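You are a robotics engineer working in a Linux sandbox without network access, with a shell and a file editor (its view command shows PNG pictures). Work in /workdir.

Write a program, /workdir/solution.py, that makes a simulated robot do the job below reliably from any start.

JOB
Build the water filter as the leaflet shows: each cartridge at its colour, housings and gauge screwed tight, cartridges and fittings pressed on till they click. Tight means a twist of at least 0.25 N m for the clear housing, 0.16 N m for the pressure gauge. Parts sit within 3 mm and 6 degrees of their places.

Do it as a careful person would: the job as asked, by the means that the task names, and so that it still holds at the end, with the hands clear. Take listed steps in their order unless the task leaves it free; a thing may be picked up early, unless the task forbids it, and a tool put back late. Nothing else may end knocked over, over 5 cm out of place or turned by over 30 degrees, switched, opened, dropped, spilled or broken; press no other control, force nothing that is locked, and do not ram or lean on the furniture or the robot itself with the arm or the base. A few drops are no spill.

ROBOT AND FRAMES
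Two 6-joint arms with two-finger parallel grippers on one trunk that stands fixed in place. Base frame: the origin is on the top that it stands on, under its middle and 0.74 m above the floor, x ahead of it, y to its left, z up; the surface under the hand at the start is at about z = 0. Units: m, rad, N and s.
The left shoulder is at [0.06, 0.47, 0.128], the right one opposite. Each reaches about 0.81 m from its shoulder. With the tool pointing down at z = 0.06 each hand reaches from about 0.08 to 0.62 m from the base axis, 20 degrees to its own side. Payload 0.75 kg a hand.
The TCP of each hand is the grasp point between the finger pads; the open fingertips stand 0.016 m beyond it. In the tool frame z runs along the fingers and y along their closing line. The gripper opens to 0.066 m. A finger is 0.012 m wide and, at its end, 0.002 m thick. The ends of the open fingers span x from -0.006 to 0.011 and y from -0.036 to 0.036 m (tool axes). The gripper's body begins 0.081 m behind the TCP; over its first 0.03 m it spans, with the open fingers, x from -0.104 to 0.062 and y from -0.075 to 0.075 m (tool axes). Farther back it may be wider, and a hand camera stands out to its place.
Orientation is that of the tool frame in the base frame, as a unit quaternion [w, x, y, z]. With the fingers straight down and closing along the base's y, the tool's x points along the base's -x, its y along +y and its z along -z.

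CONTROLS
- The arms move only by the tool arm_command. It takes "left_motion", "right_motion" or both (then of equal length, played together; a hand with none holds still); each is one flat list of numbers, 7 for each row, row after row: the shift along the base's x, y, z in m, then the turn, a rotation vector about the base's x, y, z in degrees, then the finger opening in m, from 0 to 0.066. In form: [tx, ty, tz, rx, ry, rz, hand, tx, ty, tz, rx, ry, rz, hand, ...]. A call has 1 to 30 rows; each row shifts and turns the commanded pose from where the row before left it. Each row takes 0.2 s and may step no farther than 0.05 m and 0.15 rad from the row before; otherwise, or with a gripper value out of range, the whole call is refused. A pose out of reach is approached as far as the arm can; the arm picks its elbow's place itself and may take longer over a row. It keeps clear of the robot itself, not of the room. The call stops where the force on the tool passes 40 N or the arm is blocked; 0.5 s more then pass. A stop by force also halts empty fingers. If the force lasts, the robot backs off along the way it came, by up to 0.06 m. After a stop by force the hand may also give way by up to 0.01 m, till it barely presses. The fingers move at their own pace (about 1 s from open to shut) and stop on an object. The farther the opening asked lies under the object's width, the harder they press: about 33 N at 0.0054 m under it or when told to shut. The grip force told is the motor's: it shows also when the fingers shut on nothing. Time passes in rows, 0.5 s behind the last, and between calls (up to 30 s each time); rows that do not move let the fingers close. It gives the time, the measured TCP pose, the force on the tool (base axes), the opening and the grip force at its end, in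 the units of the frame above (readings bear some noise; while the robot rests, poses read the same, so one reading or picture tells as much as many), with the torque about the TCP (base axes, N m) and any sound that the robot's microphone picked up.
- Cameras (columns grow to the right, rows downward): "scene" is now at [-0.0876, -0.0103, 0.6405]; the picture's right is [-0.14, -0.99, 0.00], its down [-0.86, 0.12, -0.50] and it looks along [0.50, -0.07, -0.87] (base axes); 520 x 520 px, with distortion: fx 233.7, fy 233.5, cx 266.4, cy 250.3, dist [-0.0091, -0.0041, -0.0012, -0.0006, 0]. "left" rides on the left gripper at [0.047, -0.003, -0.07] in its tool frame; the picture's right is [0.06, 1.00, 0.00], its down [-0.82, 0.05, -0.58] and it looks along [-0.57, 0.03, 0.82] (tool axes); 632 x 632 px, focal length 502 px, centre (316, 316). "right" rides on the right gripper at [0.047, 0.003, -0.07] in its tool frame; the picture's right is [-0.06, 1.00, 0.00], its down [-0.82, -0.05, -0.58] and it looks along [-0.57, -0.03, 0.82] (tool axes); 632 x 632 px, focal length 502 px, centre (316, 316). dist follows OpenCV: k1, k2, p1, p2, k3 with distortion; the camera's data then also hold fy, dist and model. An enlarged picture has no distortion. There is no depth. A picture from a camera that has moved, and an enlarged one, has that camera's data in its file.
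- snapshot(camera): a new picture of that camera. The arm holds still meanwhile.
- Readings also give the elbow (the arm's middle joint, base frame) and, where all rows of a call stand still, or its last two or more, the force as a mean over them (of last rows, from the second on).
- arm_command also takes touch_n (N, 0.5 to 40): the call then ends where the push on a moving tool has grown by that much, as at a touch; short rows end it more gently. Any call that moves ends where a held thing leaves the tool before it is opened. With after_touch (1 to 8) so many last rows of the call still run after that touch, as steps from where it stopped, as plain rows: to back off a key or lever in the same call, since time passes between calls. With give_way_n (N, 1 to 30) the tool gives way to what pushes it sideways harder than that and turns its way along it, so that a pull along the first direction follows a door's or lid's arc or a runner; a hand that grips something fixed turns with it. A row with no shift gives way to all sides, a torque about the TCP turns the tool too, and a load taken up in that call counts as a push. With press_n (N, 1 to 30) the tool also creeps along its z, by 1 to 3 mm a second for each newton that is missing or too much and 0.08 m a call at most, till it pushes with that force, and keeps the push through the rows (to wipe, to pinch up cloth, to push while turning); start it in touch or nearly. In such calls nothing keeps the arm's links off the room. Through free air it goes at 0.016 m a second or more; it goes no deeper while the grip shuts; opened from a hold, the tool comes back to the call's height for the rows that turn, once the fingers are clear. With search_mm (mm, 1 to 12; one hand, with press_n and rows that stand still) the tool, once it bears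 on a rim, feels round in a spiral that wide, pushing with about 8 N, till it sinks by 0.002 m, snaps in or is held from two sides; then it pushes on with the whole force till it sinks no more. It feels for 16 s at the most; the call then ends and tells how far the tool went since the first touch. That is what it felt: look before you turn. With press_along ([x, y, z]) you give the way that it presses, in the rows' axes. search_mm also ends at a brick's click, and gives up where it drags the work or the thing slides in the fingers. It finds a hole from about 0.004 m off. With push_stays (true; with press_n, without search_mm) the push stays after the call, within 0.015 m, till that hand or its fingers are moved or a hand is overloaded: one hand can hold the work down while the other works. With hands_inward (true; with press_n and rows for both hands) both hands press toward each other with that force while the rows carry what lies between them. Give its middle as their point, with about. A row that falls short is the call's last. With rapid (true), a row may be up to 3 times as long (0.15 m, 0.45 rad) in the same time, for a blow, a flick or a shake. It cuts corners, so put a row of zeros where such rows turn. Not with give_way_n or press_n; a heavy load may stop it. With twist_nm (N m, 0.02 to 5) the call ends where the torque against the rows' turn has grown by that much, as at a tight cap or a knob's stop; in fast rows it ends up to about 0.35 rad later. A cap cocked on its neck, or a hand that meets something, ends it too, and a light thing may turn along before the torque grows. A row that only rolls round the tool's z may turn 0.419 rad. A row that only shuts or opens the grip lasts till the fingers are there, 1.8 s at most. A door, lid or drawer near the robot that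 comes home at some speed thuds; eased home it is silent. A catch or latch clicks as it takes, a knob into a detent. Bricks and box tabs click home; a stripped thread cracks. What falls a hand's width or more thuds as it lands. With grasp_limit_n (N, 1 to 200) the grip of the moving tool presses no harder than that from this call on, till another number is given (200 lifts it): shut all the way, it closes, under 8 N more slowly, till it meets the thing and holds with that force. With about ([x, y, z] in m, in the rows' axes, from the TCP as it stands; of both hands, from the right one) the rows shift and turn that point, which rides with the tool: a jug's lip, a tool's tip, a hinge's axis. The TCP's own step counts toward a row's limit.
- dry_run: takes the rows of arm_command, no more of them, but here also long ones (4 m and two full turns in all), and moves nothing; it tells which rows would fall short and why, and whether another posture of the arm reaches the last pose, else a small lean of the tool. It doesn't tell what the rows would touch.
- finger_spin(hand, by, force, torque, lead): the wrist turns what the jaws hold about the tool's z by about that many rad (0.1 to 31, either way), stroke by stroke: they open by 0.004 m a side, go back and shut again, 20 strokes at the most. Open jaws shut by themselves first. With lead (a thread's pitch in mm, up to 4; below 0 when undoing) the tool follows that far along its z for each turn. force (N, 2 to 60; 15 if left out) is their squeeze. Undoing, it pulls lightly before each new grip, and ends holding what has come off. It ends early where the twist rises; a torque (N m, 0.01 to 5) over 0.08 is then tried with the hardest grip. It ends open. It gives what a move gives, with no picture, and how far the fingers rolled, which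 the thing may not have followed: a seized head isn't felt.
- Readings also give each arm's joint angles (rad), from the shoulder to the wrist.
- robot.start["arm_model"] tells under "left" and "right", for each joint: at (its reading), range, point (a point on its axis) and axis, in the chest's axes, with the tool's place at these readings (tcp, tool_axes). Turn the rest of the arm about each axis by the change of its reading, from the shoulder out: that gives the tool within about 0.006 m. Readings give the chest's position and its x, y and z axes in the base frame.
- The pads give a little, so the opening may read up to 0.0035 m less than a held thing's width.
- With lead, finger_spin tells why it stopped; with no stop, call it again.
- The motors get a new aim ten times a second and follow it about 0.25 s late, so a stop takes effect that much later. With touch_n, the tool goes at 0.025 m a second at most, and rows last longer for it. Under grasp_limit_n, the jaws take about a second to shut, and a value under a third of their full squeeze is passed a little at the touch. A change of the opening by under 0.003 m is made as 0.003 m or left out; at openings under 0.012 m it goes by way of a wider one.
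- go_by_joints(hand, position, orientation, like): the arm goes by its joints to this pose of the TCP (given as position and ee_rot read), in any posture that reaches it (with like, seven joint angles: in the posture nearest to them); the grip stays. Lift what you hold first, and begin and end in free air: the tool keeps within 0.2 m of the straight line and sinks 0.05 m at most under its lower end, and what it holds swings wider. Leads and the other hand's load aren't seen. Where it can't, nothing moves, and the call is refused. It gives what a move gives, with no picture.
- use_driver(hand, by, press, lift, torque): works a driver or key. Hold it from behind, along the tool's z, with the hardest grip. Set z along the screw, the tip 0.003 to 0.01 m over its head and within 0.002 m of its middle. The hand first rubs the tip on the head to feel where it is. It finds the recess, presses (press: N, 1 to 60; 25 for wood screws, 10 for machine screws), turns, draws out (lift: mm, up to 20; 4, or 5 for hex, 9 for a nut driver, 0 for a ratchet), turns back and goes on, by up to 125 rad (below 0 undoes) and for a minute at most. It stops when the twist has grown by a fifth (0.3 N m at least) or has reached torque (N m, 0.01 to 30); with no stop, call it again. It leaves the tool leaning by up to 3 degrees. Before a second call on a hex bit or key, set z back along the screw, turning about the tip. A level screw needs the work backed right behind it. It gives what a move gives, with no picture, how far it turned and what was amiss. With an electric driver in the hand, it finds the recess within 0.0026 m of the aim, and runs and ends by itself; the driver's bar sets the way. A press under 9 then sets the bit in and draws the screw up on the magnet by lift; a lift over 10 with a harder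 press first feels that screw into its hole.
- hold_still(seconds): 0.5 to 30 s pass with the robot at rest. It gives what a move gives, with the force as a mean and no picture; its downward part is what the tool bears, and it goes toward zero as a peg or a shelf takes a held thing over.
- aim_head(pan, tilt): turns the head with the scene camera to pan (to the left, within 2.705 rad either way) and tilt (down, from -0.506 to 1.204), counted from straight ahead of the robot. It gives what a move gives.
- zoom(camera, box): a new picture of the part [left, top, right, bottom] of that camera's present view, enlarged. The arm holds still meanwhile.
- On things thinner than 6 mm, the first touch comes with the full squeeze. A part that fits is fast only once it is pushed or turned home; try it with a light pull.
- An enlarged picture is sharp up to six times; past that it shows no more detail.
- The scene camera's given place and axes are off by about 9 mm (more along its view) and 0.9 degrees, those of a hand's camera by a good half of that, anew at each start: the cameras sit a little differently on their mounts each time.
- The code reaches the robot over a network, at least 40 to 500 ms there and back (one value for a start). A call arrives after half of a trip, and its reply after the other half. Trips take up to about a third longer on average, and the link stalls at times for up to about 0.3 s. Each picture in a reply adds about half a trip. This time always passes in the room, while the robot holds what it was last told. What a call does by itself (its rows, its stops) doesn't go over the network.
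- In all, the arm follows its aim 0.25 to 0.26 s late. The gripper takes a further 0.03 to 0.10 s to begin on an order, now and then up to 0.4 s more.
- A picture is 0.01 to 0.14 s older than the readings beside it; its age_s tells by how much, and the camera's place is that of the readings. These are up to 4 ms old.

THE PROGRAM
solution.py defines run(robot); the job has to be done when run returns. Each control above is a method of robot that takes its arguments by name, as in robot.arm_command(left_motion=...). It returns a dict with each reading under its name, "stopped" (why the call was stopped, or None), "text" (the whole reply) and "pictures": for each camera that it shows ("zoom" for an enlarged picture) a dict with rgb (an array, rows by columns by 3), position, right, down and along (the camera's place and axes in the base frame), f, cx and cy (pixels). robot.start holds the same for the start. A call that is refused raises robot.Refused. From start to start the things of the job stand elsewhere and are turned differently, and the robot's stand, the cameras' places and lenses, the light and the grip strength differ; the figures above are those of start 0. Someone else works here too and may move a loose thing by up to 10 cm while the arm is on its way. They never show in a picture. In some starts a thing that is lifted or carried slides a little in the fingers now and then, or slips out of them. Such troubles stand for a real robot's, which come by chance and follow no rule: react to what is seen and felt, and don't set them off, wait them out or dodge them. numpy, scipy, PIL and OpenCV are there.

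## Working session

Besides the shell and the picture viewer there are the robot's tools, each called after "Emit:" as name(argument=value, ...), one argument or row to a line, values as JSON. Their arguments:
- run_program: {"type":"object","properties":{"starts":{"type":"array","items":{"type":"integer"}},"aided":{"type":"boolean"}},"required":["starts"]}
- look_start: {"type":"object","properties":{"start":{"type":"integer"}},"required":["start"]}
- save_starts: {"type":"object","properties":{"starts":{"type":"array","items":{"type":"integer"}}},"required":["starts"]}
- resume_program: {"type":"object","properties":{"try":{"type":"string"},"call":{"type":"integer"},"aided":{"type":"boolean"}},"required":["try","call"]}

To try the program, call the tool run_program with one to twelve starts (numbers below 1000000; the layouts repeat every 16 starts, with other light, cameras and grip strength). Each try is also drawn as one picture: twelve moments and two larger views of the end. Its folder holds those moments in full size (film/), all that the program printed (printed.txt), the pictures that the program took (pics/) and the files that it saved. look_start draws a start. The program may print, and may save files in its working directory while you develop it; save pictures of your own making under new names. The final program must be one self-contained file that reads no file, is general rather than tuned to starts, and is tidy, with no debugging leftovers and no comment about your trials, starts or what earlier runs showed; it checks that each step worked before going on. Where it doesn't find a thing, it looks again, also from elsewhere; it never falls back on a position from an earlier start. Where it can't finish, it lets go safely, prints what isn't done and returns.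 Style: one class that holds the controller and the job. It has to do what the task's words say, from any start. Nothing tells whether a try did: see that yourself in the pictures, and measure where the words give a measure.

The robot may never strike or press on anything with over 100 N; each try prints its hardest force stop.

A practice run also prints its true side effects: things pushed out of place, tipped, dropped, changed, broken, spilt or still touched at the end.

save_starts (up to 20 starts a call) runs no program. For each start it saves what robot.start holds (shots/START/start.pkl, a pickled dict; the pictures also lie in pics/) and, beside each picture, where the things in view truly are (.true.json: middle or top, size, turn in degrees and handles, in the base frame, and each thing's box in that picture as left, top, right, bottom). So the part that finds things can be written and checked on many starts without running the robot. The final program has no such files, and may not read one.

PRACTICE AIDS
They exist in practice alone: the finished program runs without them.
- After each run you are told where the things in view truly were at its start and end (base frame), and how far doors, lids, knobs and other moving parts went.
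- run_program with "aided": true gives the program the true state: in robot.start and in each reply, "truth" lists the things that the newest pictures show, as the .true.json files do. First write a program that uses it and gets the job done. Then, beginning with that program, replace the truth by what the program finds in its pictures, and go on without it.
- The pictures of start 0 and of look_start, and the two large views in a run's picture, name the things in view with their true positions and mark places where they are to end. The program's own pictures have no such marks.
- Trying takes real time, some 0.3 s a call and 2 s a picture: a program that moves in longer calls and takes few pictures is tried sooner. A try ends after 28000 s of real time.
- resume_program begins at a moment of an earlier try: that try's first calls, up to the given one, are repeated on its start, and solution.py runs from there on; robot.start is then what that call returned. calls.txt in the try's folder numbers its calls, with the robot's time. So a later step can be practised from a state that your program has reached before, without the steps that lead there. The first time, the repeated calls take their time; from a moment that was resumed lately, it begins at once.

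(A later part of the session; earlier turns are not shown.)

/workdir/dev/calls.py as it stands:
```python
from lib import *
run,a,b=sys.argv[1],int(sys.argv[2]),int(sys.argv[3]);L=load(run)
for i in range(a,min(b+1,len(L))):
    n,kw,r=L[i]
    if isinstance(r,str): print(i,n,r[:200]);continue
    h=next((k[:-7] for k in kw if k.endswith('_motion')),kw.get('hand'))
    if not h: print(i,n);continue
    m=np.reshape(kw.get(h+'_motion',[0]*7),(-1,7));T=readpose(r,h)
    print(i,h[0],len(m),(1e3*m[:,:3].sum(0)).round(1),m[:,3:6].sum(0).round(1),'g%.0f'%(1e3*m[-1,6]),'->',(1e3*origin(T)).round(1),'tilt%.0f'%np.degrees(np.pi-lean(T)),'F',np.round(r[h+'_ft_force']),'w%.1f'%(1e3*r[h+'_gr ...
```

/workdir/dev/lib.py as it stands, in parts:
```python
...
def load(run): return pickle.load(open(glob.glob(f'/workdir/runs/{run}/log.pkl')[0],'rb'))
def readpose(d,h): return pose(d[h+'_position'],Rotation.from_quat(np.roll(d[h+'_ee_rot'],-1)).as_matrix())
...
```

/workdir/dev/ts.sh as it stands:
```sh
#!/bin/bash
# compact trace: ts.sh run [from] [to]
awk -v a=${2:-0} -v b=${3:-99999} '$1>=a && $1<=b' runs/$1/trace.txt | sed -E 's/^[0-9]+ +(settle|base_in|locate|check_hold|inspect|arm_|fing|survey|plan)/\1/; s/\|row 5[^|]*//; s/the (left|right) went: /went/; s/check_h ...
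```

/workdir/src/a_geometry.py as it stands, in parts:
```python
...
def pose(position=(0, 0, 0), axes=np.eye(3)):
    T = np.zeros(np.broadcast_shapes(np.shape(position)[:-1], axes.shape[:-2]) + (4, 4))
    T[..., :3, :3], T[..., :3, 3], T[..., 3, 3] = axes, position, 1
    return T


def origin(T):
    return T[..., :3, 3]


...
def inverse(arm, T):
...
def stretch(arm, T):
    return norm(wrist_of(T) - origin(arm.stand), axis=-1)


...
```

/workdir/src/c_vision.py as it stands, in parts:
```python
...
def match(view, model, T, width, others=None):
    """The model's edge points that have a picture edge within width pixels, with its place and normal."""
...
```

Emit:
run_program(
  starts=[0,3,5,6,9,13],
  aided=true,
)

```text
start 0: the program ran to its end; ended at 2317 s after 895 calls; force stops 1, the hardest at 40 N; side effects: none; picture: runs/032_start0/film.png
truly, at the start (base frame, m): red seal ring middle [0.487, 0.001, 0.015], turned -79.0 degrees; red seal ring middle [0.501, -0.07, 0.015], turned -79.0 degrees; red seal ring middle [0.514, -0.141, 0.015], turned -79.0 degrees; white cartridge middle [0.298, 0.215, 0.044], turned 166.0 degrees; clear housing middle [0.238, -0.279, 0.064], turned -127.0 degrees; black cartridge middle [0.246, 0.097, 0.044], turned -93.0 degrees; clear housing middle [0.384, -0.32, 0.064], turned -69.0 degrees; green cartridge middle [0.456, 0.182, 0.044], turned 101.0 degrees; clear housing middle [0.516, -0.246, 0.064], turned 97.0 degrees; inlet elbow middle [0.174, 0.29, 0.018], turned 120.0 degrees; blue knob middle [0.492, -0.335, 0.014], turned -11.0 degrees; swan neck spout middle [0.294, -0.445, 0.07], turned 174.0 degrees; yellow month wheel middle [0.174, 0.22, 0.007], turned -121.0 degrees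; pressure gauge middle [0.354, 0.334, 0.017], turned -21.0 degrees; filter base middle [0.365, -0.05, 0.035], turned -90.0 degrees; ring rest middle [0.501, -0.07, 0.006], turned -79.0 degrees
truly, at the end (base frame, m): red seal ring middle [0.381, -0.129, 0.036], turned -55.0 degrees; red seal ring middle [0.365, -0.048, 0.036], turned -121.0 degrees; red seal ring middle [0.348, 0.032, 0.036], turned -38.0 degrees; white cartridge middle [0.348, 0.032, 0.097], turned 117.0 degrees; clear housing middle [0.365, -0.049, 0.103], turned -102.0 degrees; black cartridge middle [0.365, -0.049, 0.097], turned -83.0 degrees; clear housing middle [0.348, 0.032, 0.109], turned 128.0 degrees; green cartridge middle [0.381, -0.129, 0.097], turned 48.0 degrees; clear housing middle [0.4, 0.273, 0.064], turned -167.0 degrees; inlet elbow middle [0.346, 0.117, 0.051], turned -79.0 degrees; blue knob middle [0.338, -0.209, 0.047], turned 105.0 degrees; swan neck spout middle [0.294, -0.445, 0.07], turned 174.0 degrees; yellow month wheel middle [0.3, -0.062, 0.04], turned -94.0 degrees; pressure gauge middle [0.278, 0.089, 0.05], turned -27.0 degrees; foot gasket middle [0.265, -0.61, 0.014], turned -90.0 degrees; slip ring middle [0.265, -0.68, 0.016], turned -90.0 degrees
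housing: the left arm stopped: stopped in row 17 (left hand): the arm was blocked (hand on something outside); the commanded pose is now the measured one
housing: the left arm stopped: stopped in row 2 (left hand): the force on the tool passed its limit at 40 N (the readings are from after the stop); the commanded pose is now the measured one
housing: the housing is not where it was
housing: the left arm has no clear way
not done: housing
cpu 130

start 3: the program ran to its end; ended at 1104 s after 619 calls; force stops 0; side effects: none; picture: runs/032_start3/film.png
truly, at the start (base frame, m): red seal ring middle [0.481, 0.057, 0.015], turned -75.0 degrees; red seal ring middle [0.5, -0.013, 0.015], turned -75.0 degrees; red seal ring middle [0.519, -0.082, 0.015], turned -75.0 degrees; white cartridge middle [0.353, 0.248, 0.044], turned -25.0 degrees; clear housing middle [0.223, -0.364, 0.064], turned 161.0 degrees; black cartridge middle [0.19, 0.16, 0.044], turned -118.0 degrees; clear housing middle [0.256, -0.252, 0.064], turned -148.0 degrees; green cartridge middle [0.435, 0.226, 0.044], turned -99.0 degrees; clear housing middle [0.501, -0.202, 0.064], turned -30.0 degrees; inlet elbow middle [0.247, 0.423, 0.018], turned 104.0 degrees; blue knob middle [0.118, 0.036, 0.014], turned 105.0 degrees; swan neck spout middle [0.112, -0.166, 0.07], turned 138.0 degrees; yellow month wheel middle [0.177, 0.234, 0.007], turned 157.0 degrees; pressure gauge middle [0.283, 0.326, 0.017], turned 55.0 degrees; foot flange middle [0.305, -0.58, 0.006], turned -90.0 degrees; scrap tray middle [0.405, -0.64, 0.011], turned -90.0 degrees
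truly, at the end (base frame, m): red seal ring middle [0.481, 0.057, 0.015], turned -75.0 degrees; red seal ring middle [0.5, -0.013, 0.015], turned -75.0 degrees; red seal ring middle [0.519, -0.082, 0.015], turned -75.0 degrees; white cartridge middle [0.353, 0.248, 0.044], turned -25.0 degrees; clear housing middle [0.223, -0.364, 0.064], turned 161.0 degrees; black cartridge middle [0.19, 0.16, 0.044], turned -118.0 degrees; clear housing middle [0.256, -0.252, 0.064], turned -148.0 degrees; green cartridge middle [0.435, 0.226, 0.044], turned -99.0 degrees; clear housing middle [0.501, -0.202, 0.064], turned -30.0 degrees; inlet elbow middle [0.247, 0.423, 0.018], turned 104.0 degrees; blue knob middle [0.118, 0.036, 0.014], turned 105.0 degrees; swan neck spout middle [0.112, -0.166, 0.07], turned 138.0 degrees; yellow month wheel middle [0.177, 0.234, 0.007], turned 157.0 degrees; pressure gauge middle [0.344, 0.364, 0.02], turned 121.0 degrees; foot gasket middle [0.215, -0.56, 0.014], turned -90.0 degrees; slip ring middle [0.215, -0.63, 0.016], turned -90.0 degrees
gauge: the gauge is not where it was
gauge: no loose gauge is in sight
gauge: no loose gauge is in sight
gauge: no loose gauge is in sight
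gauge: no loose gauge is in sight
gauge: no loose gauge is in sight
gauge: no loose gauge is in sight
gauge: no loose gauge is in sight
not done: gauge
cpu 78

start 5: the program ran to its end; ended at 198 s after 115 calls; force stops 0; side effects: none; picture: runs/032_start5/film.png
truly, at the start (base frame, m): red seal ring middle [0.491, -0.039, 0.015], turned -97.0 degrees; red seal ring middle [0.482, -0.11, 0.015], turned -97.0 degrees; red seal ring middle [0.474, -0.182, 0.015], turned -97.0 degrees; white cartridge middle [0.282, 0.247, 0.044], turned -64.0 degrees; clear housing middle [0.168, -0.224, 0.064], turned 137.0 degrees; black cartridge middle [0.148, 0.065, 0.044], turned 117.0 degrees; clear housing middle [0.145, -0.328, 0.064], turned -67.0 degrees; green cartridge middle [0.388, 0.203, 0.044], turned -13.0 degrees; clear housing middle [0.296, -0.302, 0.064], turned 119.0 degrees; inlet elbow middle [0.285, 0.336, 0.018], turned 44.0 degrees; blue knob middle [0.348, -0.445, 0.014], turned 109.0 degrees; swan neck spout middle [0.55, -0.307, 0.07], turned -6.0 degrees; yellow month wheel middle [0.165, 0.281, 0.007], turned -91.0 degrees; pressure gauge middle [0.425, 0.392, 0.017], turned -137.0 degrees; filter base middle [0.315, -0.05, 0.035], turned -90.0 degrees; ring rest middle [0.482, -0.11, 0.006], turned -97.0 degrees
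truly, at the end (base frame, m): red seal ring middle [0.491, -0.039, 0.015], turned -97.0 degrees; red seal ring middle [0.482, -0.11, 0.015], turned -97.0 degrees; red seal ring middle [0.474, -0.182, 0.015], turned -97.0 degrees; white cartridge middle [0.282, 0.247, 0.044], turned -64.0 degrees; clear housing middle [0.168, -0.224, 0.064], turned 137.0 degrees; black cartridge middle [0.148, 0.065, 0.044], turned 117.0 degrees; clear housing middle [0.145, -0.328, 0.064], turned -67.0 degrees; green cartridge middle [0.388, 0.203, 0.044], turned -13.0 degrees; clear housing middle [0.296, -0.302, 0.064], turned 119.0 degrees; inlet elbow middle [0.285, 0.336, 0.018], turned 44.0 degrees; blue knob middle [0.348, -0.445, 0.014], turned 109.0 degrees; swan neck spout middle [0.55, -0.307, 0.07], turned -6.0 degrees; yellow month wheel middle [0.165, 0.281, 0.007], turned -91.0 degrees; pressure gauge middle [0.425, 0.392, 0.017], turned -137.0 degrees; foot gasket middle [0.215, -0.61, 0.014], turned -90.0 degrees; foot flange middle [0.305, -0.63, 0.006], turned -90.0 degrees
gauge: the gauge is not where it was
gauge: the gauge is not where it was
gauge: the gauge is not where it was
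gauge: the gauge is not where it was
gauge: the gauge is not where it was
gauge: the gauge is not where it was
gauge: the gauge is not where it was
gauge: the gauge is not where it was
not done: gauge
cpu 41

start 6: the program ran to its end; ended at 877 s after 492 calls; force stops 0; side effects: none; picture: runs/032_start6/film.png
truly, at the start (base frame, m): red seal ring middle [0.431, 0.017, 0.015], turned -105.0 degrees; red seal ring middle [0.412, -0.053, 0.015], turned -105.0 degrees; red seal ring middle [0.394, -0.123, 0.015], turned -105.0 degrees; white cartridge middle [0.299, 0.266, 0.044], turned -119.0 degrees; clear housing middle [0.039, -0.102, 0.064], turned -45.0 degrees; black cartridge middle [0.089, 0.335, 0.044], turned 94.0 degrees; clear housing middle [0.176, -0.282, 0.064], turned -113.0 degrees; green cartridge middle [0.393, 0.15, 0.044], turned -103.0 degrees; clear housing middle [0.371, -0.254, 0.064], turned 32.0 degrees; inlet elbow middle [0.087, 0.207, 0.018], turned 96.0 degrees; blue knob middle [0.212, -0.464, 0.014], turned -13.0 degrees; swan neck spout middle [0.485, -0.295, 0.07], turned -150.0 degrees; yellow month wheel middle [0.185, 0.424, 0.007], turned -115.0 degrees; pressure gauge middle [0.314, 0.341, 0.017], turned -64.0 degrees; scrap tray middle [0.355, -0.64, 0.011], turned -90.0 degrees; foot flange middle [0.255, -0.58, 0.006], turned -90.0 degrees
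truly, at the end (base frame, m): red seal ring middle [0.284, 0.082, 0.036], turned -48.0 degrees; red seal ring middle [0.285, -0.082, 0.036], turned -97.0 degrees; red seal ring middle [0.285, 0.0, 0.036], turned -92.0 degrees; white cartridge middle [0.285, 0.082, 0.097], turned -139.0 degrees; clear housing middle [0.039, -0.102, 0.064], turned -45.0 degrees; black cartridge middle [0.089, 0.335, 0.044], turned 94.0 degrees; clear housing middle [0.176, -0.282, 0.064], turned -113.0 degrees; green cartridge middle [0.393, 0.15, 0.044], turned -103.0 degrees; clear housing middle [0.371, -0.254, 0.064], turned 32.0 degrees; inlet elbow middle [0.299, 0.166, 0.052], turned -83.0 degrees; blue knob middle [0.227, -0.152, 0.047], turned 38.0 degrees; swan neck spout middle [0.485, -0.295, 0.07], turned -150.0 degrees; yellow month wheel middle [0.219, 0.0, 0.04], turned -130.0 degrees; pressure gauge middle [0.227, 0.152, 0.05], turned -56.0 degrees; foot gasket middle [0.165, -0.56, 0.014], turned -90.0 degrees; foot flange middle [0.255, -0.58, 0.006], turned -90.0 degrees
knob: the right arm stopped: stopped in row 10 (right hand): the held thing left the tool; the commanded pose is now the measured one
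black cartridge: the left arm stopped: out of reach
black cartridge: the left arm stopped: out of reach
black cartridge: the left arm stopped: out of reach
black cartridge: the left arm stopped: out of reach
black cartridge: the left arm stopped: out of reach
black cartridge: the left arm stopped: out of reach
black cartridge: the left arm stopped: out of reach
black cartridge: the left arm stopped: out of reach
not done: black cartridge
cpu 75

start 9: the program ran to its end; ended at 2497 s after 991 calls; force stops 0; side effects: wf spout is still touched; picture: runs/032_start9/film.png
truly, at the start (base frame, m): red seal ring middle [0.486, 0.029, 0.015], turned -89.0 degrees; red seal ring middle [0.487, -0.043, 0.015], turned -89.0 degrees; red seal ring middle [0.488, -0.115, 0.015], turned -89.0 degrees; white cartridge middle [0.342, 0.193, 0.044], turned 75.0 degrees; clear housing middle [0.114, -0.312, 0.064], turned 28.0 degrees; black cartridge middle [0.121, 0.038, 0.044], turned 140.0 degrees; clear housing middle [0.235, -0.257, 0.064], turned 157.0 degrees; green cartridge middle [0.415, 0.29, 0.044], turned 49.0 degrees; clear housing middle [0.397, -0.314, 0.064], turned 159.0 degrees; inlet elbow middle [0.176, 0.322, 0.018], turned 107.0 degrees; blue knob middle [0.221, -0.052, 0.014], turned 113.0 degrees; swan neck spout middle [0.632, -0.164, 0.07], turned -23.0 degrees; yellow month wheel middle [0.245, 0.048, 0.007], turned -1.0 degrees; pressure gauge middle [0.344, 0.331, 0.017], turned 131.0 degrees; filter base middle [0.365, -0.05, 0.035], turned -90.0 degrees; ring rest middle [0.487, -0.043, 0.006], turned -89.0 degrees
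truly, at the end (base frame, m): red seal ring middle [0.384, -0.131, 0.036], turned 126.0 degrees; red seal ring middle [0.384, -0.049, 0.036], turned -57.0 degrees; red seal ring middle [0.384, 0.033, 0.036], turned -47.0 degrees; white cartridge middle [0.385, 0.033, 0.097], turned 57.0 degrees; clear housing middle [0.384, -0.131, 0.103], turned 149.0 degrees; black cartridge middle [0.384, -0.049, 0.098], turned 147.0 degrees; clear housing middle [0.385, 0.033, 0.103], turned 6.0 degrees; green cartridge middle [0.384, -0.131, 0.097], turned -24.0 degrees; clear housing middle [0.384, -0.049, 0.103], turned -10.0 degrees; inlet elbow middle [0.4, 0.117, 0.051], turned -91.0 degrees; blue knob middle [0.326, -0.201, 0.047], turned 89.0 degrees; swan neck spout middle [0.164, -0.347, 0.062], turned -139.0 degrees; yellow month wheel middle [0.318, -0.049, 0.04], turned -7.0 degrees; pressure gauge middle [0.327, 0.103, 0.05], turned 98.0 degrees; foot gasket middle [0.265, -0.61, 0.014], turned -90.0 degrees; foot flange middle [0.355, -0.63, 0.006], turned -90.0 degrees
knob: the right arm stopped: stopped in row 5 (right hand): the held thing left the tool; the commanded pose is now the measured one
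housing: the housing does not lie in the fingers as it should
housing: the right arm stopped: out of reach
spout: the spout is not where it was
spout: the spout is not where it was
spout: the spout is not where it was
spout: the spout is not where it was
spout: the spout is not where it was
spout: the spout is not where it was
spout: the spout is not where it was
not done: spout
cpu 232

start 13: the program ran to its end; ended at 497 s after 256 calls; force stops 0; side effects: none; picture: runs/032_start13/film.png
truly, at the start (base frame, m): red seal ring middle [0.534, -0.023, 0.015], turned -91.0 degrees; red seal ring middle [0.533, -0.095, 0.015], turned -91.0 degrees; red seal ring middle [0.533, -0.167, 0.015], turned -91.0 degrees; white cartridge middle [0.408, 0.244, 0.044], turned 131.0 degrees; clear housing middle [0.053, -0.312, 0.064], turned 51.0 degrees; black cartridge middle [0.199, 0.177, 0.044], turned -84.0 degrees; clear housing middle [0.313, -0.368, 0.064], turned 96.0 degrees; green cartridge middle [0.481, 0.064, 0.044], turned -64.0 degrees; clear housing middle [0.442, -0.326, 0.064], turned 118.0 degrees; inlet elbow middle [0.157, 0.1, 0.018], turned 145.0 degrees; swan neck spout middle [0.193, -0.317, 0.07], turned -158.0 degrees; yellow month wheel middle [0.21, 0.317, 0.007], turned -14.0 degrees; pressure gauge middle [0.475, 0.343, 0.017], turned -119.0 degrees; filter base middle [0.365, -0.05, 0.035], turned -90.0 degrees; ring rest middle [0.533, -0.095, 0.006], turned -91.0 degrees; leaflet middle [0.629, 0.27, 0.133], turned -90.0 degrees
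truly, at the end (base frame, m): red seal ring middle [0.534, -0.023, 0.015], turned -91.0 degrees; red seal ring middle [0.533, -0.095, 0.015], turned -91.0 degrees; red seal ring middle [0.533, -0.167, 0.015], turned -91.0 degrees; white cartridge middle [0.408, 0.244, 0.044], turned 131.0 degrees; clear housing middle [0.053, -0.312, 0.064], turned 51.0 degrees; black cartridge middle [0.199, 0.177, 0.044], turned -84.0 degrees; clear housing middle [0.313, -0.368, 0.064], turned 96.0 degrees; green cartridge middle [0.481, 0.064, 0.044], turned -64.0 degrees; clear housing middle [0.442, -0.326, 0.064], turned 118.0 degrees; inlet elbow middle [0.157, 0.1, 0.018], turned 145.0 degrees; blue knob middle [0.327, -0.202, 0.047], turned 87.0 degrees; swan neck spout middle [0.193, -0.317, 0.07], turned -158.0 degrees; yellow month wheel middle [0.249, 0.342, 0.007], turned -10.0 degrees; pressure gauge middle [0.327, 0.102, 0.05], turned -159.0 degrees; foot gasket middle [0.265, -0.61, 0.014], turned -90.0 degrees; slip ring middle [0.265, -0.68, 0.016], turned -90.0 degrees
wheel: the wheel is not in the fingers
wheel: the wheel is not in the fingers
wheel: the wheel is not in the fingers
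wheel: the wheel is not in the fingers
wheel: the wheel is not in the fingers
wheel: the wheel is not in the fingers
wheel: the wheel is not in the fingers
wheel: the wheel is not in the fingers
not done: wheel
cpu 46
```

```bash
cd /workdir && dev/ts.sh 032_start0 | cut -c1-1100
```

```text
6 find_base q0.57 20 calibrate left [ 0. -0. -0.1 -1.1 2. -1.5] [2.7 -3.3 -14.8] [-8.8 2.1 -5.1] q0.63 48 calibrate right [-0.2 -0.8 -0. 3.4 2. -0.5] [5.4 4.0 -6.0] [-3.8 -2.6 1.6] q0.68 
50 == gauge t107 plan left gauge at [0.342 0.338] tilt0 c0.0 loc [1.3 0.7 1.1] L0/0 q0.89 s[0.1 0.2 -0.2] hold [2.7 0.0 0.6] L1/0 w0.0387 q0.90 B[1.6 0.3 0.3] q0.49 s[-0.5 0.0 -0.1] hold [2.3 0.3 0.3] L1/0 w0.0387 q0.83 B[1.3 0.2 0.6] q0.72 inspect rel[0.2 0.0 4.8] [0.2 0.0 -0.2] L0/0 q0.79 
88 == gauge t174 loc [1.8 0.1 0.6] L0/0 q0.76 s[-0.2 0.4 0.3] rolled: 18.326 rolled: 0.122|TIGHT B[1.4 -0.1 0.5] q0.79 inspect rel[-0.1 0.1 0.8] [-0.1 0.1 0.8] L0/0 q0.75 
101 == knob t280 plan right knob at [ 0.475 -0.33 ] tilt0 c0.3 loc [4.5 0.8 -0.5] L0/0 q0.41 s[0.2 0.4 -0.1] hold [0.8 1.1 -1.0] L1/0 w0.0323 q0.27 B[-1.0 0.8 0.8] q0.57 s[-0.2 -0.8 -1.4] hold [2.5 1.7 -2.4] L14/1 w0.0323 q0.37 snap B[-0.9 0.5 0.5] q0.71 inspect rel[0.1 0.2 0.4] [0.1 0.2 -0.1] L0/0 q0.38 
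135 == wheel t342 plan left wheel at [0.16 0.223] tilt8 c0.3 loc [0.1 0.1 0.8] L0/0 q0.85 s[-0.6 0.6 -0.2] hold [1.4 1.1 1.0] L1/1 w0.0285 q0.91 B[2.1 0.0 0.2] q0.43 s[0.5 -0.6 -0.1] hold [2.5 -0.1 -1.5] L3/11 w0.0288 q0.71 snap B[1.5 0.6 0.9] q0.78 inspect rel[-0.5 0.1 1.0] [-0.5 0.1 0.5] L0/0 q0.91 
167 == elbow t398 plan left elbow at [0.155 0.298] tilt0 c0.6 loc [0.7 -0.4 0.8] L0/0 dyaw0.4 q0.76 s[-0.8 0.9 0.0] hold [0.8 2.5 0.7] L0/1 dyaw0.0 w0.0237 q0.65 B[1.1 3.9 1.3] q0.57 s[-0.0 0.5 1.2] hold [0.9 2.5 0.9] L1/1 dyaw0.7 w0.0237 q0.64 hold [1.0 2.4 1.3] L0/0 dyaw0.3 w0.0237 q0.60 B[1.1 3.4 1.4] q0.55 s[-0.3 -0.7 -0.3] hold [1.0 2.4 0.6] L4/5 dyaw1.2 w0.0237 q0.60 hold [1.1 2.3 0.7] L0/1 dyaw0.9 w0.0237 q0.57 B[1.4 3.6 1.4] q0.62 s[0.0 -0.5 -1.0] went[-0.0013, 0.0005, 0.0004] hold [1.0 2.9 1.0] L2/1 dyaw0.4 w0.0237 q0.55 snap B[-0.8 2.9 0.1] q0.83 inspect rel[-0.0 -0.5 1.5] [2.7 3.4 1.4] L0/0 dyaw-0.1 yaw-0.0 q0.58 
225 == ring t514 plan right ring at [ 0.502 -0.138] tilt8 c3.6 loc [-1.9 2.3 -0.0] L0/0 q0.85 s[1.2 -0.2 -0.4] hold [-3.0 0.5 -0.9] L1/1 w0.0058 q0.91 B[-4.5 0.9 -0.7] q0.93 s[0.9 0.2 1.8] s[0.8 0.2 1.2] B[-4.5 0.3 -0.4] q0.82 inspect rel[-0.4 0.2 -0.2] [-4.2 1.2 0.1] L0/0 q0.82 
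254 == ring t564 plan right ring at [ 0.489 -0.067] tilt0 c3.3 loc [-2.2 0.1 -0.2] L0/0 q0.84 loc [-2.3 0.0 -0.1] L0/0 q0.85 s[0.2 0.8 -0.3] hold [-3.1 0.9 -0.1] L1/1 w0.0058 q0.94 B[-3.4 1.3 -0.2] q0.61 s[0.5 -0.5 -1.0] s[0.6 0.0 1.3] B[-3.3 1.4 -0.2] q0.88 inspect rel[0.1 0.4 -0.1] [-3.4 0.4 0.2] L0/0 q0.88 
283 == ring t614 plan right ring at [0.475 0.005] tilt16 c4.2 loc [-1.9 2.7 -0.1] L0/0 q0.86 loc [-2.0 2.4 0.1] L0/0 q0.85 s[0.1 0.1 1.1] hold [-0.6 1.3 -0.1] L1/0 w0.0061 q0.69 B[-1.7 2.3 -0.7] q0.69 s[-0.9 0.3 -0.2] s[1.0 0.5 1.4] B[-1.4 2.5 -0.1] q0.84 inspect rel[-0.4 -0.7 14.3] [-3.6 -0.5 1.4] L18/18 q0.84 
313 == ring t666 s[-0.2 -0.3 -0.8] s[-0.7 1.1 13.0] B[-2.7 -0.1 -0.0] q0.79 inspect rel[0.0 -0.6 11.1] [-4.1 1.0 0.3] L11/12 q0.79 
325 == ring t692 s[-0.1 0.6 1.1] s[-0.7 -1.2 0.1] B[0.0 2.2 0.0] q0.80 inspect rel[-0.3 -0.2 0.1] [1.0 2.0 0.4] L0/0 q0.80 
336 == white cartridge t717 plan left white cartridge at [0.283 0.22 ] tilt0 c0.1 loc [0.6 0.9 1.9] L0/0 q0.68 s[-0.1 0.4 -0.5] hold [0.7 -0.1 1.2] L0/0 w0.0346 q0.60 B[0.2 0.8 0.6] q0.74 s[-0.4 0.9 -0.1] hold [0.7 0.2 1.3] L0/0 w0.0346 q0.64 hold [0.9 1.1 0.9] L0/0 w0.0346 q0.62 B[-0.2 1.1 0.4] q0.75 s[-0.9 0.8 -2.1] hold [0.7 0.5 1.4] L1/1 w0.0346 q0.60 snap B[-0.1 0.4 0.7] q0.75 inspect rel[0.9 -0.6 2.0] [0.7 1.5 2.0] L0/1 q0.50 
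387 == black cartridge t801 plan right black cartridge at [0.232 0.1 ] tilt8 c0.5 loc [-4.1 -0.1 0.1] L0/0 q0.79 s[-0.2 -1.4 0.4] hold [-1.4 1.9 -0.3] L1/0 w0.0346 q0.69 B[-2.9 2.0 -0.9] q0.91 s[0.6 0.4 1.0] hold [-2.1 2.0 -0.4] L0/0 w0.0346 q0.70 B[-3.0 1.9 0.0] q0.76 inspect rel[0.4 0.1 3.8] [1.4 2.3 -1.2] L0/0 q0.67 
418 == black cartridge t859 s[0.3 0.4 0.5] B[-3.1 1.8 0.3] q0.74 inspect rel[0.2 0.0 4.5] [1.2 2.2 -0.5] L0/0 q0.66 
431 == black cartridge t887 s[0.6 0.7 -0.6] snap B[-2.9 2.0 0.4] q0.76 inspect rel[0.1 0.1 -0.4] [1.1 2.2 -0.4] L0/0 q0.60 
443 == green cartridge t913 plan left green cartridge at [0.442 0.185] tilt0 c3.0 relay loc [1.6 1.3 1.0] L0/0 q0.77 s[0.1 -0.3 1.1] hold [1.0 -0.2 0.7] L0/0 w0.0346 q0.87 s[0.4 -0.6 -0.2] 
465 == green cartridge t964 plan right green cartridge at [ 0.18 -0.001] tilt0 c0.0 loc [-2.9 -1.2 0.9] L0/0 q0.73 s[0.4 -0.5 0.7] hold [-0.9 2.0 -1.0] L1/1 w0.0346 q0.70 B[-1.6 2.0 -0.4] q0.91 s[-0.2 0.0 1.1] hold [-2.9 0.6 1.2] L1/2 w0.0346 q0.64 hold [-1.9 1.0 1.3] L0/2 w0.0346 q0.65 B[-1.6 2.0 -0.5] q0.92 s[-1.5 0.2 -0.2] hold [-1.7 0.3 1.0] L1/3 w0.0346 q0.66 hold [-2.8 0.1 0.8] L0/3 w0.0346 q0.64 B[-1.8 1.8 -0.3] q0.91 s[0.5 0.1 -0.2] went[-0.002, -0.0021, -0.006] hold [-1.4 1.9 -0.9] L2/2 w0.0346 q0.73 snap B[-1.6 2.0 0.2] q0.89 inspect rel[0.1 0.0 0.5] [0.4 2.3 0.5] L0/0 q0.74 
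526 == housing t1080 plan right housing at [ 0.225 -0.279] tilt16 c1.0 loc [1.1 -0.3 1.1] L0/0 q0.51 s[0.1 0.3 0.2] hold [-2.2 1.7 0.6] L2/2 w0.0538 q0.40 B[-3.1 2.4 0.2] q0.84 s[0.4 0.2 -0.0] s[-0.4 -0.1 1.3] s[-1.1 0.6 -0.0] hold [-2.6 1.2 0.2] L1/1 w0.0538 q0.40 hold [-2.4 1.1 -0.2] L1/1 w0.0538 q0.37 B[-3.1 2.8 0.0] q0.81 s[-0.8 0.9 -0.2] s[0.6 -1.5 1.6] s[0.0 0.4 -0.7] hold [-2.3 1.4 0.4] L0/0 w0.0538 q0.42 B[-3.6 1.0 0.8] q0.76 inspect rel[0.5 0.9 6.4] [-2.1 1.9 -1.6] L0/0 q0.59 
581 == housing t1178 loc [-1.9 1.4 -0.4] L0/0 q0.54 s[-0.6 -0.4 0.9] rolled: 5.794 rolled: 2.827 rolled: 2.234 B[-3.3 1.5 0.6] q0.76 inspect rel[0.8 0.8 3.2] [-2.0 1.6 -0.8] L0/0 q0.54 
601 == housing t1397 loc [-1.7 2.2 -0.1] L0/0 q0.64 s[0.5 -0.7 0.4] rolled: 6.248 rolled: 1.414|TIGHT B[-3.0 1.7 0.4] q0.71 inspect rel[-0.5 -0.4 0.4] [-3.1 0.7 0.4] L0/0 q0.65 
616 == housing t1539 plan right housing at [ 0.37 -0.318] tilt0 c4.0 relay loc [2.2 1.2 0.3] L0/0 q0.72 s[0.0 0.2 0.8] hold [-3.0 -0.6 1.0] L2/2 w0.0538 q0.69 s[-0.6 -2.1 0.9] 
637 == housing t1585 plan left housing at [ 0.179 -0.002] tilt16 c1.0 loc [0.6 1.4 1.6] L0/0 q0.57 s[-0.1 0.5 0.2] hold [0.8 1.6 2.5] L2/1 w0.0538 q0.51 B[-0.7 1.0 0.8] q0.76 s[-0.6 0.1 1.4] s[0.2 -1.2 -1.0] s[0.5 0.2 1.7] hold [0.6 2.6 1.7] L0/0 w0.0538 q0.40 B[-1.0 2.3 1.6] q0.76 inspect rel[-0.0 0.1 8.4] [-2.8 1.2 0.4] L0/0 q0.49 
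670 == housing t1646 loc [0.8 1.3 1.5] L0/0 q0.59 s[-0.3 -0.6 -0.5] rolled: 2.67 rolled: 0.052|stopped: the arm has no room for the strokes B[-0.5 1.0 1.3] q0.80 inspect rel[0.8 -0.4 6.4] [-2.1 0.8 0.4] L0/0 q0.59 
683 == housing t1758 loc [1.3 1.1 1.9] L0/0 q0.52 s[-0.1 0.0 -0.5] rolled: 2.635 rolled: 0.052|stopped: the arm has no room for the strokes row 17 (left hand): the arm was blocked (hand on something outside); the commanded pose is now 694 SETBACK the left arm stopped: stopped in row 17 (left hand): the arm was blocked (hand on something outside); the commanded pose is now the measured one 
694 == housing t1893 row 2 (left hand): the force on the tool passed its limit at 40 N (the readings are from after 696 SETBACK the left arm stopped: stopped in row 2 (left hand): the force on the tool passed its limit at 40 N (the readings are from after the stop); the commanded pose is now the measured one 
696 == housing t1896 701 SETBACK the housing is not where it was 
701 == housing t1911 survey missing ['housing'] q-0.21 plan right housing at [ 0.502 -0.242] tilt0 c4.0 relay loc [1.2 3.7 0.2] L0/0 q0.76 s[-0.9 -1.0 0.5] hold [-3.2 -1.4 1.8] L1/1 w0.0538 q0.62 s[1.7 2.2 1.0] 
797 == housing t2113 survey missing ['housing'] q-0.20 plan left housing at [0.182 0.002] tilt16 c1.0 loc [0.5 0.9 1.6] L0/0 q0.59 s[-0.2 0.1 -0.2] hold [-0.9 2.4 3.2] L21/20 w0.0538 q0.44 886 SETBACK the left arm has no clear way s[2.9 -0.6 2.5] 
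```

View /workdir/runs/032_start0/film.png

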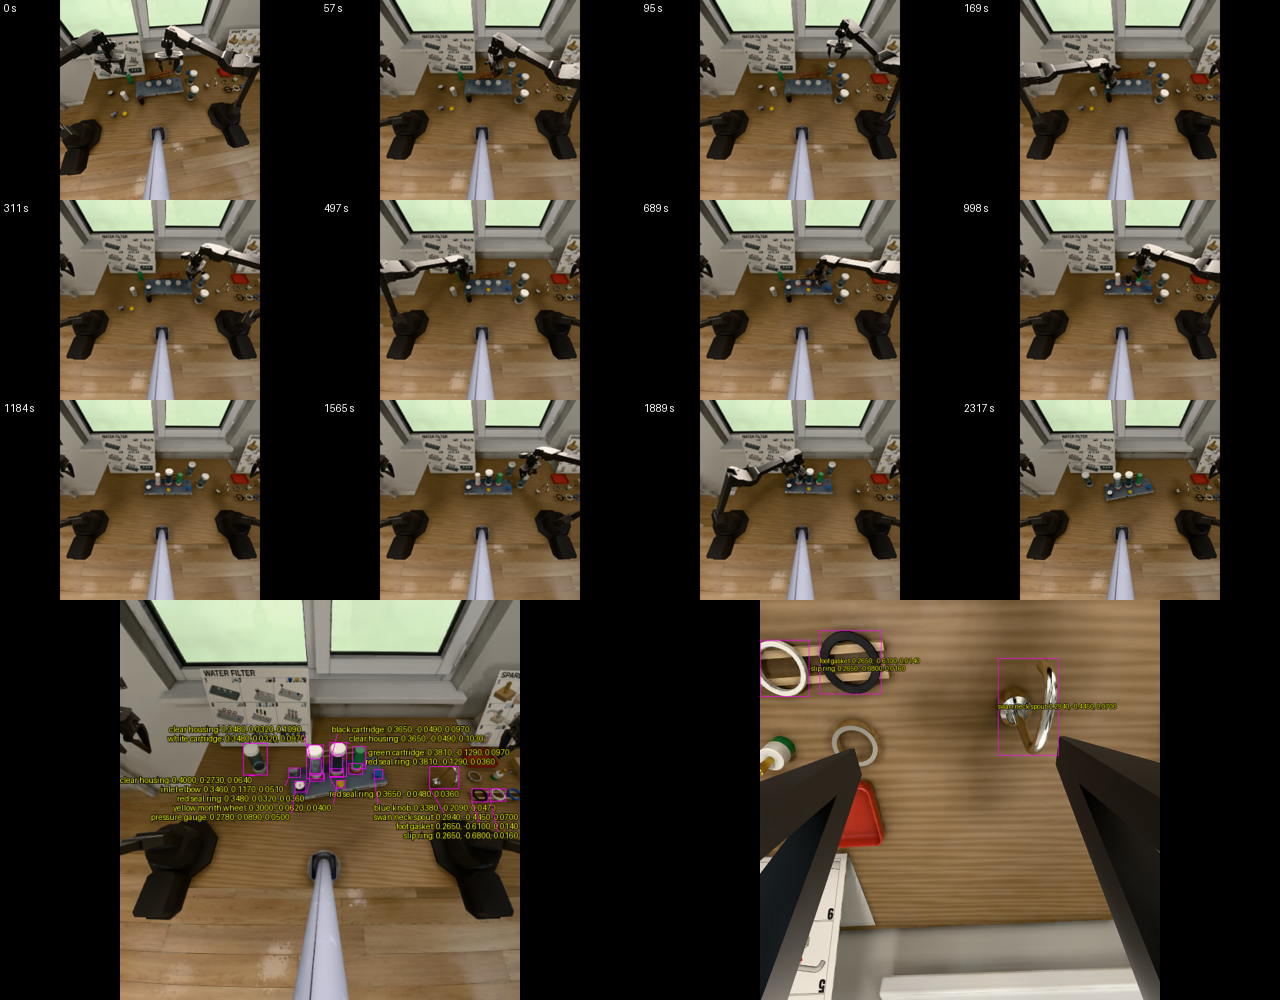

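```bash
cd /workdir/dev && cat > t38.py <<'E'
from lib import *
for run in sys.argv[1:]:
  st={}
  for i,(name,kw,r) in enumerate(load(run)):
    if isinstance(r,str): continue
    if name=='finger_spin':
        h=kw['hand'];arm=SimpleNamespace(side=-1 if h=='left' else 1);arm.stand=pose([.06,-.47*arm.side,.128])
        ex=[l for l in r['text'].split('\n') if not re.match(r'(left|right|t |t:|chest|head)',l) and l.strip()]
        A,B=readpose(st,h),readpose(r,h)
        print(run,i,h,kw['torque'],'dt%.0f'%(r['t']-st['t']),'p',origin(A).round(3),'d',(1e3*(origin(B)-origin(A))).round(1),'q0',np.degrees(inverse(arm,A)).round(0),'q1',np.degrees(inverse(arm,B)).round(0),'st %.3f %.3f'%(stretch(arm,A),stretch(arm,B)),'F',r[h+'_ft_force'],'w',r[h+'_grip_width'],'|'.join(ex)[:110])
    st.update(r)
E
python t38.py 032_start0 032_start9; cd ..; dev/ts.sh 032_start9 470 | cut -c1-900; python dev/calls.py 032_start0 690 698
```

```text
032_start0 96 left 0.2 dt65 p [0.325 0.097 0.074] d [-1.   0.1 -4.4] q0 [54. 23. 88.  1. 67.  1.] q1 [  54.   23.   89.    1.   67. -147.] st 0.474 0.473 F [-0.1, 0.3, 0.2] w 0.0586 fingers rolled: 18.326|strokes: 7
032_start0 97 left 0.2 dt22 p [0.324 0.097 0.069] d [ 0.8 -1.   0.2] q0 [  54.   23.   89.    1.   67. -147.] q1 [54. 23. 89.  1. 67. 12.] st 0.473 0.474 F [-0.8, 1.4, -0.1] w 0.0586 fingers rolled: 0.122|strokes: 2|stopped: the twist at the wrist rose to the torque asked for
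032_start0 595 right 0.31 dt60 p [ 0.381 -0.042  0.166] d [  7.6  -3.1 -20.9] q0 [55. 38. 45. -4. 95.  0.] q1 [ 53.  39.  47.  -3.  93. 175.] st 0.579 0.576 F [3.6, 5.3, 0.4] w 0.0659 fingers rolled: 5.794|strokes: 5
032_start0 596 right 0.31 dt61 p [ 0.389 -0.045  0.145] d [ -1.5   0.5 -30.5] q0 [ 53.  39.  47.  -3.  93. 175.] q1 [ 54.  38.  54.  -3.  86. 175.] st 0.576 0.564 F [0.9, 0.7, 0.2] w 0.0659 fingers rolled: 2.827|strokes: 4
032_start0 597 right 0.31 dt63 p [ 0.387 -0.044  0.114] d [1.3 0.7 9.2] q0 [ 54.  38.  54.  -3.  86. 175.] q1 [ 54.  39.  51.  -3.  89. 175.] st 0.564 0.569 F [3.1, 4.2, 1.4] w 0.0659 fingers rolled: 2.234|strokes: 4
032_start0 611 right 0.31 dt68 p [ 0.382 -0.041  0.161] d [  0.4  -2.8 -35. ] q0 [55. 38. 46. -4. 94.  1.] q1 [ 54.  37.  54.  -4.  87. 148.] st 0.578 0.565 F [0.4, 1.4, -0.1] w 0.0659 fingers rolled: 6.248|strokes: 5
032_start0 612 right 0.31 dt48 p [ 0.383 -0.044  0.126] d [  3.2   0.5 -15.7] q0 [ 54.  37.  54.  -4.  87. 148.] q1 [54. 38. 54. -4. 86. 68.] st 0.565 0.563 F [0.7, 0.1, 0.6] w 0.0656 fingers rolled: 1.414|strokes: 3|stopped: the twist at the wrist rose to the torque asked for
032_start0 678 left 0.31 dt61 p [0.381 0.027 0.173] d [ -1.5  -2.9 -46.2] q0 [54. 42. 36.  1. 99.  1.] q1 [  54.   43.   43.    1.   94. -175.] st 0.592 0.583 F [3.6, -5.2, 1.2] w 0.0656 fingers rolled: 2.67|strokes: 7
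032_start0 679 left 0.31 dt26 p [0.379 0.024 0.126] d [-0.7  4.7 12.2] q0 [  54.   43.   43.    1.   94. -175.] q1 [  54.   42.   43.    0.   95. -169.] st 0.583 0.584 F [-2.8, 3.8, 0.2] w 0.0522 fingers rolled: 0.052|strokes: 3|stopped: the arm has no room for the strokes
032_start0 692 left 0.31 dt60 p [0.382 0.027 0.171] d [ -2.6  -1.9 -65.2] q0 [ 54.  43.  34.   1. 101.   1.] q1 [  54.   43.   47.    0.   90. -175.] st 0.594 0.577 F [1.2, -1.7, 0.1] w 0.0659 fingers rolled: 2.635|strokes: 4
032_start0 693 left 0.31 dt52 p [0.379 0.025 0.106] d [ 7.7  2.9 -5.9] q0 [  54.   43.   47.    0.   90. -175.] q1 [  54.   44.   47.   -0.   89. -175.] st 0.577 0.576 F [4.6, -3.7, -1.7] w 0.0518 fingers rolled: 0.052|strokes: 3|stopped: the arm has no room for the strokes
032_start9 91 left 0.2 dt59 p [0.333 0.101 0.074] d [ -0.8  -2.2 -13.1] q0 [56. 24. 87. -6. 69. -1.] q1 [  56.   25.   87.   -6.   68. -148.] st 0.479 0.478 F [0.5, -1.5, -0.4] w 0.066 fingers rolled: 15.184|strokes: 6
032_start9 92 left 0.2 dt35 p [0.332 0.099 0.061] d [-1.5  0.7 -3.3] q0 [  56.   25.   87.   -6.   68. -148.] q1 [56. 25. 88. -7. 67.  9.] st 0.478 0.476 F [0.3, 0.4, 0.1] w 0.0585 fingers rolled: 3.508|strokes: 4|stopped: the twist at the wrist rose to the torque asked for
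032_start9 640 right 0.31 dt62 p [ 0.383 -0.049  0.167] d [  0.2   1.5 -24.3] q0 [52. 37. 46.  2. 96. -1.] q1 [ 52.  38.  49.   2.  93. 148.] st 0.579 0.573 F [0.1, -0.9, -1.8] w 0.066 fingers rolled: 4.206|strokes: 5
032_start9 641 right 0.31 dt65 p [ 0.383 -0.047  0.143] d [  2.   -0.9 -33.4] q0 [ 52.  38.  49.   2.  93. 148.] q1 [ 52.  38.  55.   2.  87. 175.] st 0.573 0.562 F [0.2, 0.3, 0.8] w 0.066 fingers rolled: 2.443|strokes: 4
032_start9 642 right 0.31 dt26 p [ 0.385 -0.048  0.109] d [-1.5 -0.4 -0.2] q0 [ 52.  38.  55.   2.  87. 175.] q1 [ 52.  39.  55.   2.  87. 155.] st 0.562 0.563 F [3.3, 3.6, 3.6] w 0.0522 fingers rolled: 0.262|strokes: 3|stopped: the arm has no room for the strokes
032_start9 654 right 0.31 dt57 p [ 0.384 -0.049  0.165] d [ -0.3   0.1 -30.9] q0 [52. 37. 46.  2. 96. -1.] q1 [ 52.  39.  49.   2.  93. 175.] st 0.579 0.574 F [-0.1, 1.4, -2.1] w 0.0522 fingers rolled: 3.211|strokes: 5|stopped: the arm has no room for the strokes
032_start9 673 right 0.31 dt60 p [ 0.384 -0.048  0.161] d [ -0.1   0.1 -33.6] q0 [52. 38. 46.  2. 96. -1.] q1 [ 52.  38.  52.   2.  90. 175.] st 0.579 0.568 F [2.7, 4.3, 1.2] w 0.066 fingers rolled: 3.91|strokes: 5
032_start9 674 right 0.31 dt33 p [ 0.384 -0.048  0.128] d [ -1.3  -1.4 -15.7] q0 [ 52.  38.  52.   2.  90. 175.] q1 [52. 37. 56.  1. 86. 54.] st 0.568 0.559 F [0.1, -0.3, -1.5] w 0.066 fingers rolled: 1.937|strokes: 3|stopped: the twist at the wrist rose to the torque asked for
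032_start9 722 left 0.31 dt60 p [0.389 0.032 0.16 ] d [ -1.4  -3.  -14.6] q0 [ 55.  44.  35.  -6. 100.  -0.] q1 [  55.   45.   36.   -6.  100. -146.] st 0.593 0.592 F [-2.0, 2.1, -1.9] w 0.0654 fingers rolled: 7.767|strokes: 8
032_start9 723 left 0.31 dt67 p [0.388 0.029 0.145] d [  2.6   4.4 -14.1] q0 [  55.   45.   36.   -6.  100. -146.] q1 [  55.   44.   40.   -6.   96. -155.] st 0.592 0.587 F [1.8, -2.3, -0.6] w 0.066 fingers rolled: 2.758|strokes: 4
032_start9 724 left 0.31 dt61 p [0.39  0.033 0.131] d [  3.6   0.9 -14.3] q0 [  55.   44.   40.   -6.   96. -155.] q1 [ 55.  45.  41.  -6.  95. -95.] st 0.587 0.585 F [-2.1, 5.3, -1.5] w 0.0655 fingers rolled: 5.376|strokes: 4|stopped: the twist at the wrist rose to the torque asked for
032_start9 775 right 0.31 dt61 p [ 0.382 -0.13   0.169] d [ -1.6   1.5 -10.1] q0 [46. 22. 71.  2. 86. -1.] q1 [ 46.  21.  74.   3.  83. 147.] st 0.524 0.517 F [-1.5, -1.3, 1.3] w 0.066 fingers rolled: 9.46|strokes: 5
032_start9 776 right 0.31 dt55 p [ 0.381 -0.128  0.159] d [ 2.6 -0.1 -0.4] q0 [ 46.  21.  74.   3.  83. 147.] q1 [46. 21. 74.  2. 83. -2.] st 0.517 0.518 F [1.7, 0.8, 0.9] w 0.0657 fingers rolled: 6.632|strokes: 5|stopped: the twist at the wrist rose to the torque asked for
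loc [-0.3 -1.4 0.8] L0/0 q0.73 s[0.5 0.8 0.3] hold [0.7 -0.4 -0.2] L0/0 w0.0343 q0.78 B[0.1 -0.2 0.2] q0.92 s[0.1 -0.1 -0.7] hold [-0.4 -0.7 -0.2] L1/1 w0.0342 q0.76 snap B[0.1 -0.2 0.4] q0.85 inspect rel[0.4 0.2 0.6] [0.7 1.1 0.6] L0/1 q0.73 
497 == housing t929 plan right housing at [ 0.22 -0.27] tilt8 c0.8 loc [-0.0 -1.5 0.3] L0/0 q0.64 s[0.2 0.1 -0.1] hold [3.2 3.1 30.6] L1/4 w0.0532 q0.41 hold [2.9 0.1 30.5] L6/3 w0.0531 q0.37 hold [0.3 -0.0 27.4] L2/3 w0.0519 q0.41 B[0.9 3.8 0.2] q0.67 s[0.3 -0.8 0.7] s[-0.2 -0.6 0.4] s[1.0 -2.7 13.3] hold [0.5 0.6 25.6] L0/0 w0.0514 q0.31 hold [1.3 2.2 23.7] L0/1 w0.0514 q0.51 B[1.3 -5.1 0.3] q0.71 s[-0.4 -0.3 -0.1] s[-0.9 -0.5 1.2] s[-1.4 0.8 18.2] hold [-0.8 -1.5 22.0] L3/2 w0.0514 q0.39 hold [1.8 -0.0 26.7] L4/5 w0.0514 q0.49 565 SETBACK the housing does not lie in the fingers as it should s[4.2 14.6 24.3] 
573 == housing t1059 plan right housing at [ 0.385 -0.33 ] tilt8 c0.8 loc [-0.7 -0.4 0.3] L0/0 q0.71 s[0.3 0.0 0.2] hold [1.1 1.1 1.9] L1/1 w0.0522 q0.58 B[1.3 1.2 0.5] q0.85 s[0.5 0.6 1.7] s[-0.4 0.7 -1.6] s[0.9 0.4 1.9] hold [0.2 -0.2 1.0] L0/0 w0.0522 q0.47 hold [0.8 1.3 0.9] L0/0 w0.0522 q0.50 B[1.2 1.9 -0.0] q0.83 s[0.4 0.8 0.0] s[0.6 -0.6 -0.3] s[-0.3 -0.5 -1.5] hold [0.2 0.5 -0.5] L0/0 w0.0522 q0.45 B[0.3 0.9 0.6] q0.74 inspect rel[0.2 -0.1 8.1] [1.3 1.2 0.1] L0/0 q0.55 
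632 == housing t1148 loc [0.8 0.6 0.7] L0/0 q0.58 s[-0.6 0.8 -0.7] rolled: 4.206 rolled: 2.443 rolled: 0.262|stopped: the arm has no room for the strokes B[0.7 0.4 0.9] q0.67 inspect rel[-0.0 0.4 4.4] [1.3 1.7 0.4] L0/0 q0.59 
646 == housing t1324 loc [0.8 0.5 1.4] L0/0 q0.60 s[0.7 0.9 0.8] rolled: 3.211|stopped: the arm has no room for the strokes B[0.5 0.1 1.1] q0.69 inspect rel[0.3 0.5 2.7] [1.5 1.7 -0.3] L0/0 q0.40 
658 == housing t1404 right hand out of reach, approached as far as the arm can: row 17 (row 17: the arm is stretched 661 SETBACK the right arm stopped: out of reach 
661 == housing t1415 loc [1.3 1.2 -0.2] L0/0 q0.64 s[0.3 0.5 -0.2] rolled: 3.91 rolled: 1.937|TIGHT B[1.1 1.7 0.7] q0.64 inspect rel[-0.1 -0.6 1.0] [1.2 0.8 1.0] L0/0 q0.64 
678 == housing t1532 plan left housing at [ 0.144 -0.135] tilt16 c1.6 loc [1.5 -0.4 -0.6] L0/0 q0.60 s[-0.9 0.2 -0.7] hold [-0.4 0.7 -4.3] L2/1 w0.0524 q0.44 B[0.0 3.8 -0.2] q0.76 s[-0.2 0.3 -0.1] s[-0.2 0.7 1.1] s[0.0 -0.1 -1.2] hold [-0.4 1.2 -3.9] L2/0 w0.0524 q0.44 B[0.3 3.1 -0.5] q0.73 inspect rel[0.4 -0.8 7.8] [1.0 -0.3 -0.2] L0/0 q0.54 
714 == housing t1593 loc [-0.3 1.5 -0.1] L0/0 q0.57 s[-0.6 -0.3 -0.1] rolled: 7.767 rolled: 2.758 rolled: 5.376|TIGHT B[-0.5 3.6 -0.4] q0.77 inspect rel[0.0 -0.3 0.3] [0.9 0.1 0.3] L0/0 q0.61 
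728 == housing t1803 plan right housing at [ 0.102 -0.327] tilt0 c0.0 loc [0.6 -1.2 0.4] L0/0 q0.73 s[-0.6 -0.5 -0.4] hold [1.3 0.9 1.4] L1/1 w0.0537 q0.63 B[1.0 1.9 0.6] q0.89 s[-1.2 0.2 -1.6] s[-0.5 0.0 0.8] s[-0.0 -0.7 0.4] hold [0.6 -0.3 0.3] L0/0 w0.0537 q0.59 B[-0.2 0.8 0.7] q0.74 inspect rel[-0.1 -0.0 7.9] [2.5 0.3 -0.1] L0/0 q0.57 
767 == housing t1865 loc [1.0 -0.2 0.4] L0/0 q0.63 s[-0.6 0.0 1.0] rolled: 9.46 rolled: 6.632|TIGHT B[0.0 1.4 0.6] q0.74 inspect rel[-0.7 -0.6 -1.1] [1.9 -0.2 -1.1] L0/0 q0.66 
780 == spout t1999 plan right spout at [ 0.596 -0.168] tilt16 c6.3 relay loc [1.5 0.7 0.7] L0/0 dyaw-1.7 q0.62 s[-0.8 -0.4 0.3] hold [-0.0 -2.0 3.2] L2/2 dyaw-0.3 w0.0079 q0.56 s[-0.7 -0.7 1.6] 
808 == spout t2060 plan left spout at [0.516 0.099] tilt16 c6.4 relay 834 SETBACK the spout is not where it was 
834 == spout t2121 plan left spout at [0.511 0.099] tilt16 c5.9 relay 860 SETBACK the spout is not where it was 
860 == spout t2184 plan left spout at [0.515 0.101] tilt16 c5.5 relay 886 SETBACK the spout is not where it was 
886 == spout t2246 plan left spout at [0.515 0.099] tilt16 c6.4 relay 912 SETBACK the spout is not where it was 
912 == spout t2307 plan left spout at [0.515 0.099] tilt16 c6.4 relay 938 SETBACK the spout is not where it was 
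938 == spout t2369 plan left spout at [0.517 0.099] tilt16 c6.4 relay 964 SETBACK the spout is not where it was 
964 == spout t2431 plan left spout at [0.514 0.099] tilt16 c6.4 relay 990 SETBACK the spout is not where it was 
690 l 4 [  3.3  -0.1 -12. ] [1.7 1.1 0.5] g66 -> [382.   25.5 165.4] tilt2 F [-2.  2. -1.] w65.9  
691 l 4 [0.  1.1 5.6] [ 0.1 -0.2  0. ] g66 -> [381.8  27.  170.9] tilt2 F [-6.  6. -2.] w65.9  
692 l 1 [0. 0. 0.] [0 0 0] g0 -> [379.2  25.1 105.7] tilt0 F [ 1. -2.  0.] w65.9 {'hand': 'left', 'by': 22, 'force': 30, 'torque': 0.31, 'lead': 2} 
693 l 1 [0. 0. 0.] [0 0 0] g0 -> [386.9  28.   99.8] tilt0 F [ 5. -4. -2.] w51.8 {'hand': 'left', 'by': 22, 'force': 30, 'torque': 0.31, 'lead': 2} the arm has no room for the strokes
694 l 24 [-4.9 -1.7 66.7] [ -3.2   4.8 176. ] g66 -> [342.8   1.9 145.6] tilt2 F [ -1.   2. -13.] w64.6  stopped in row 17 (left hand): the arm was blocked (hand on something 
695 l 6 [-21.   35.1  97.1] [-0.6 -0.5 -0.2] g66 -> [336.1  31.  195.7] tilt6 F [ 13. -20.   2.] w65.9  
696 l 24 [-86.7 453.2  38.1] [ -7.4  -2.4 139.7] g66 -> [337.2  35.6 194.7] tilt6 F [-2.  5. -2.] w65.6  stopped in row 2 (left hand): the force on the tool passed its limit a
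697 l 5 [-9.8 15.6 34.6] [-0.2 -0.2 -0.1] g66 -> [328.6  45.2 218.4] tilt6 F [ 3. -5.  1.] w65.9  
698 l 30 [-80.1 444.4  43.4] [ -1.   -7.2 138.5] g66 -> [246.5 492.3 278.4] tilt2 F [2. 1. 2.] w65.9  
```

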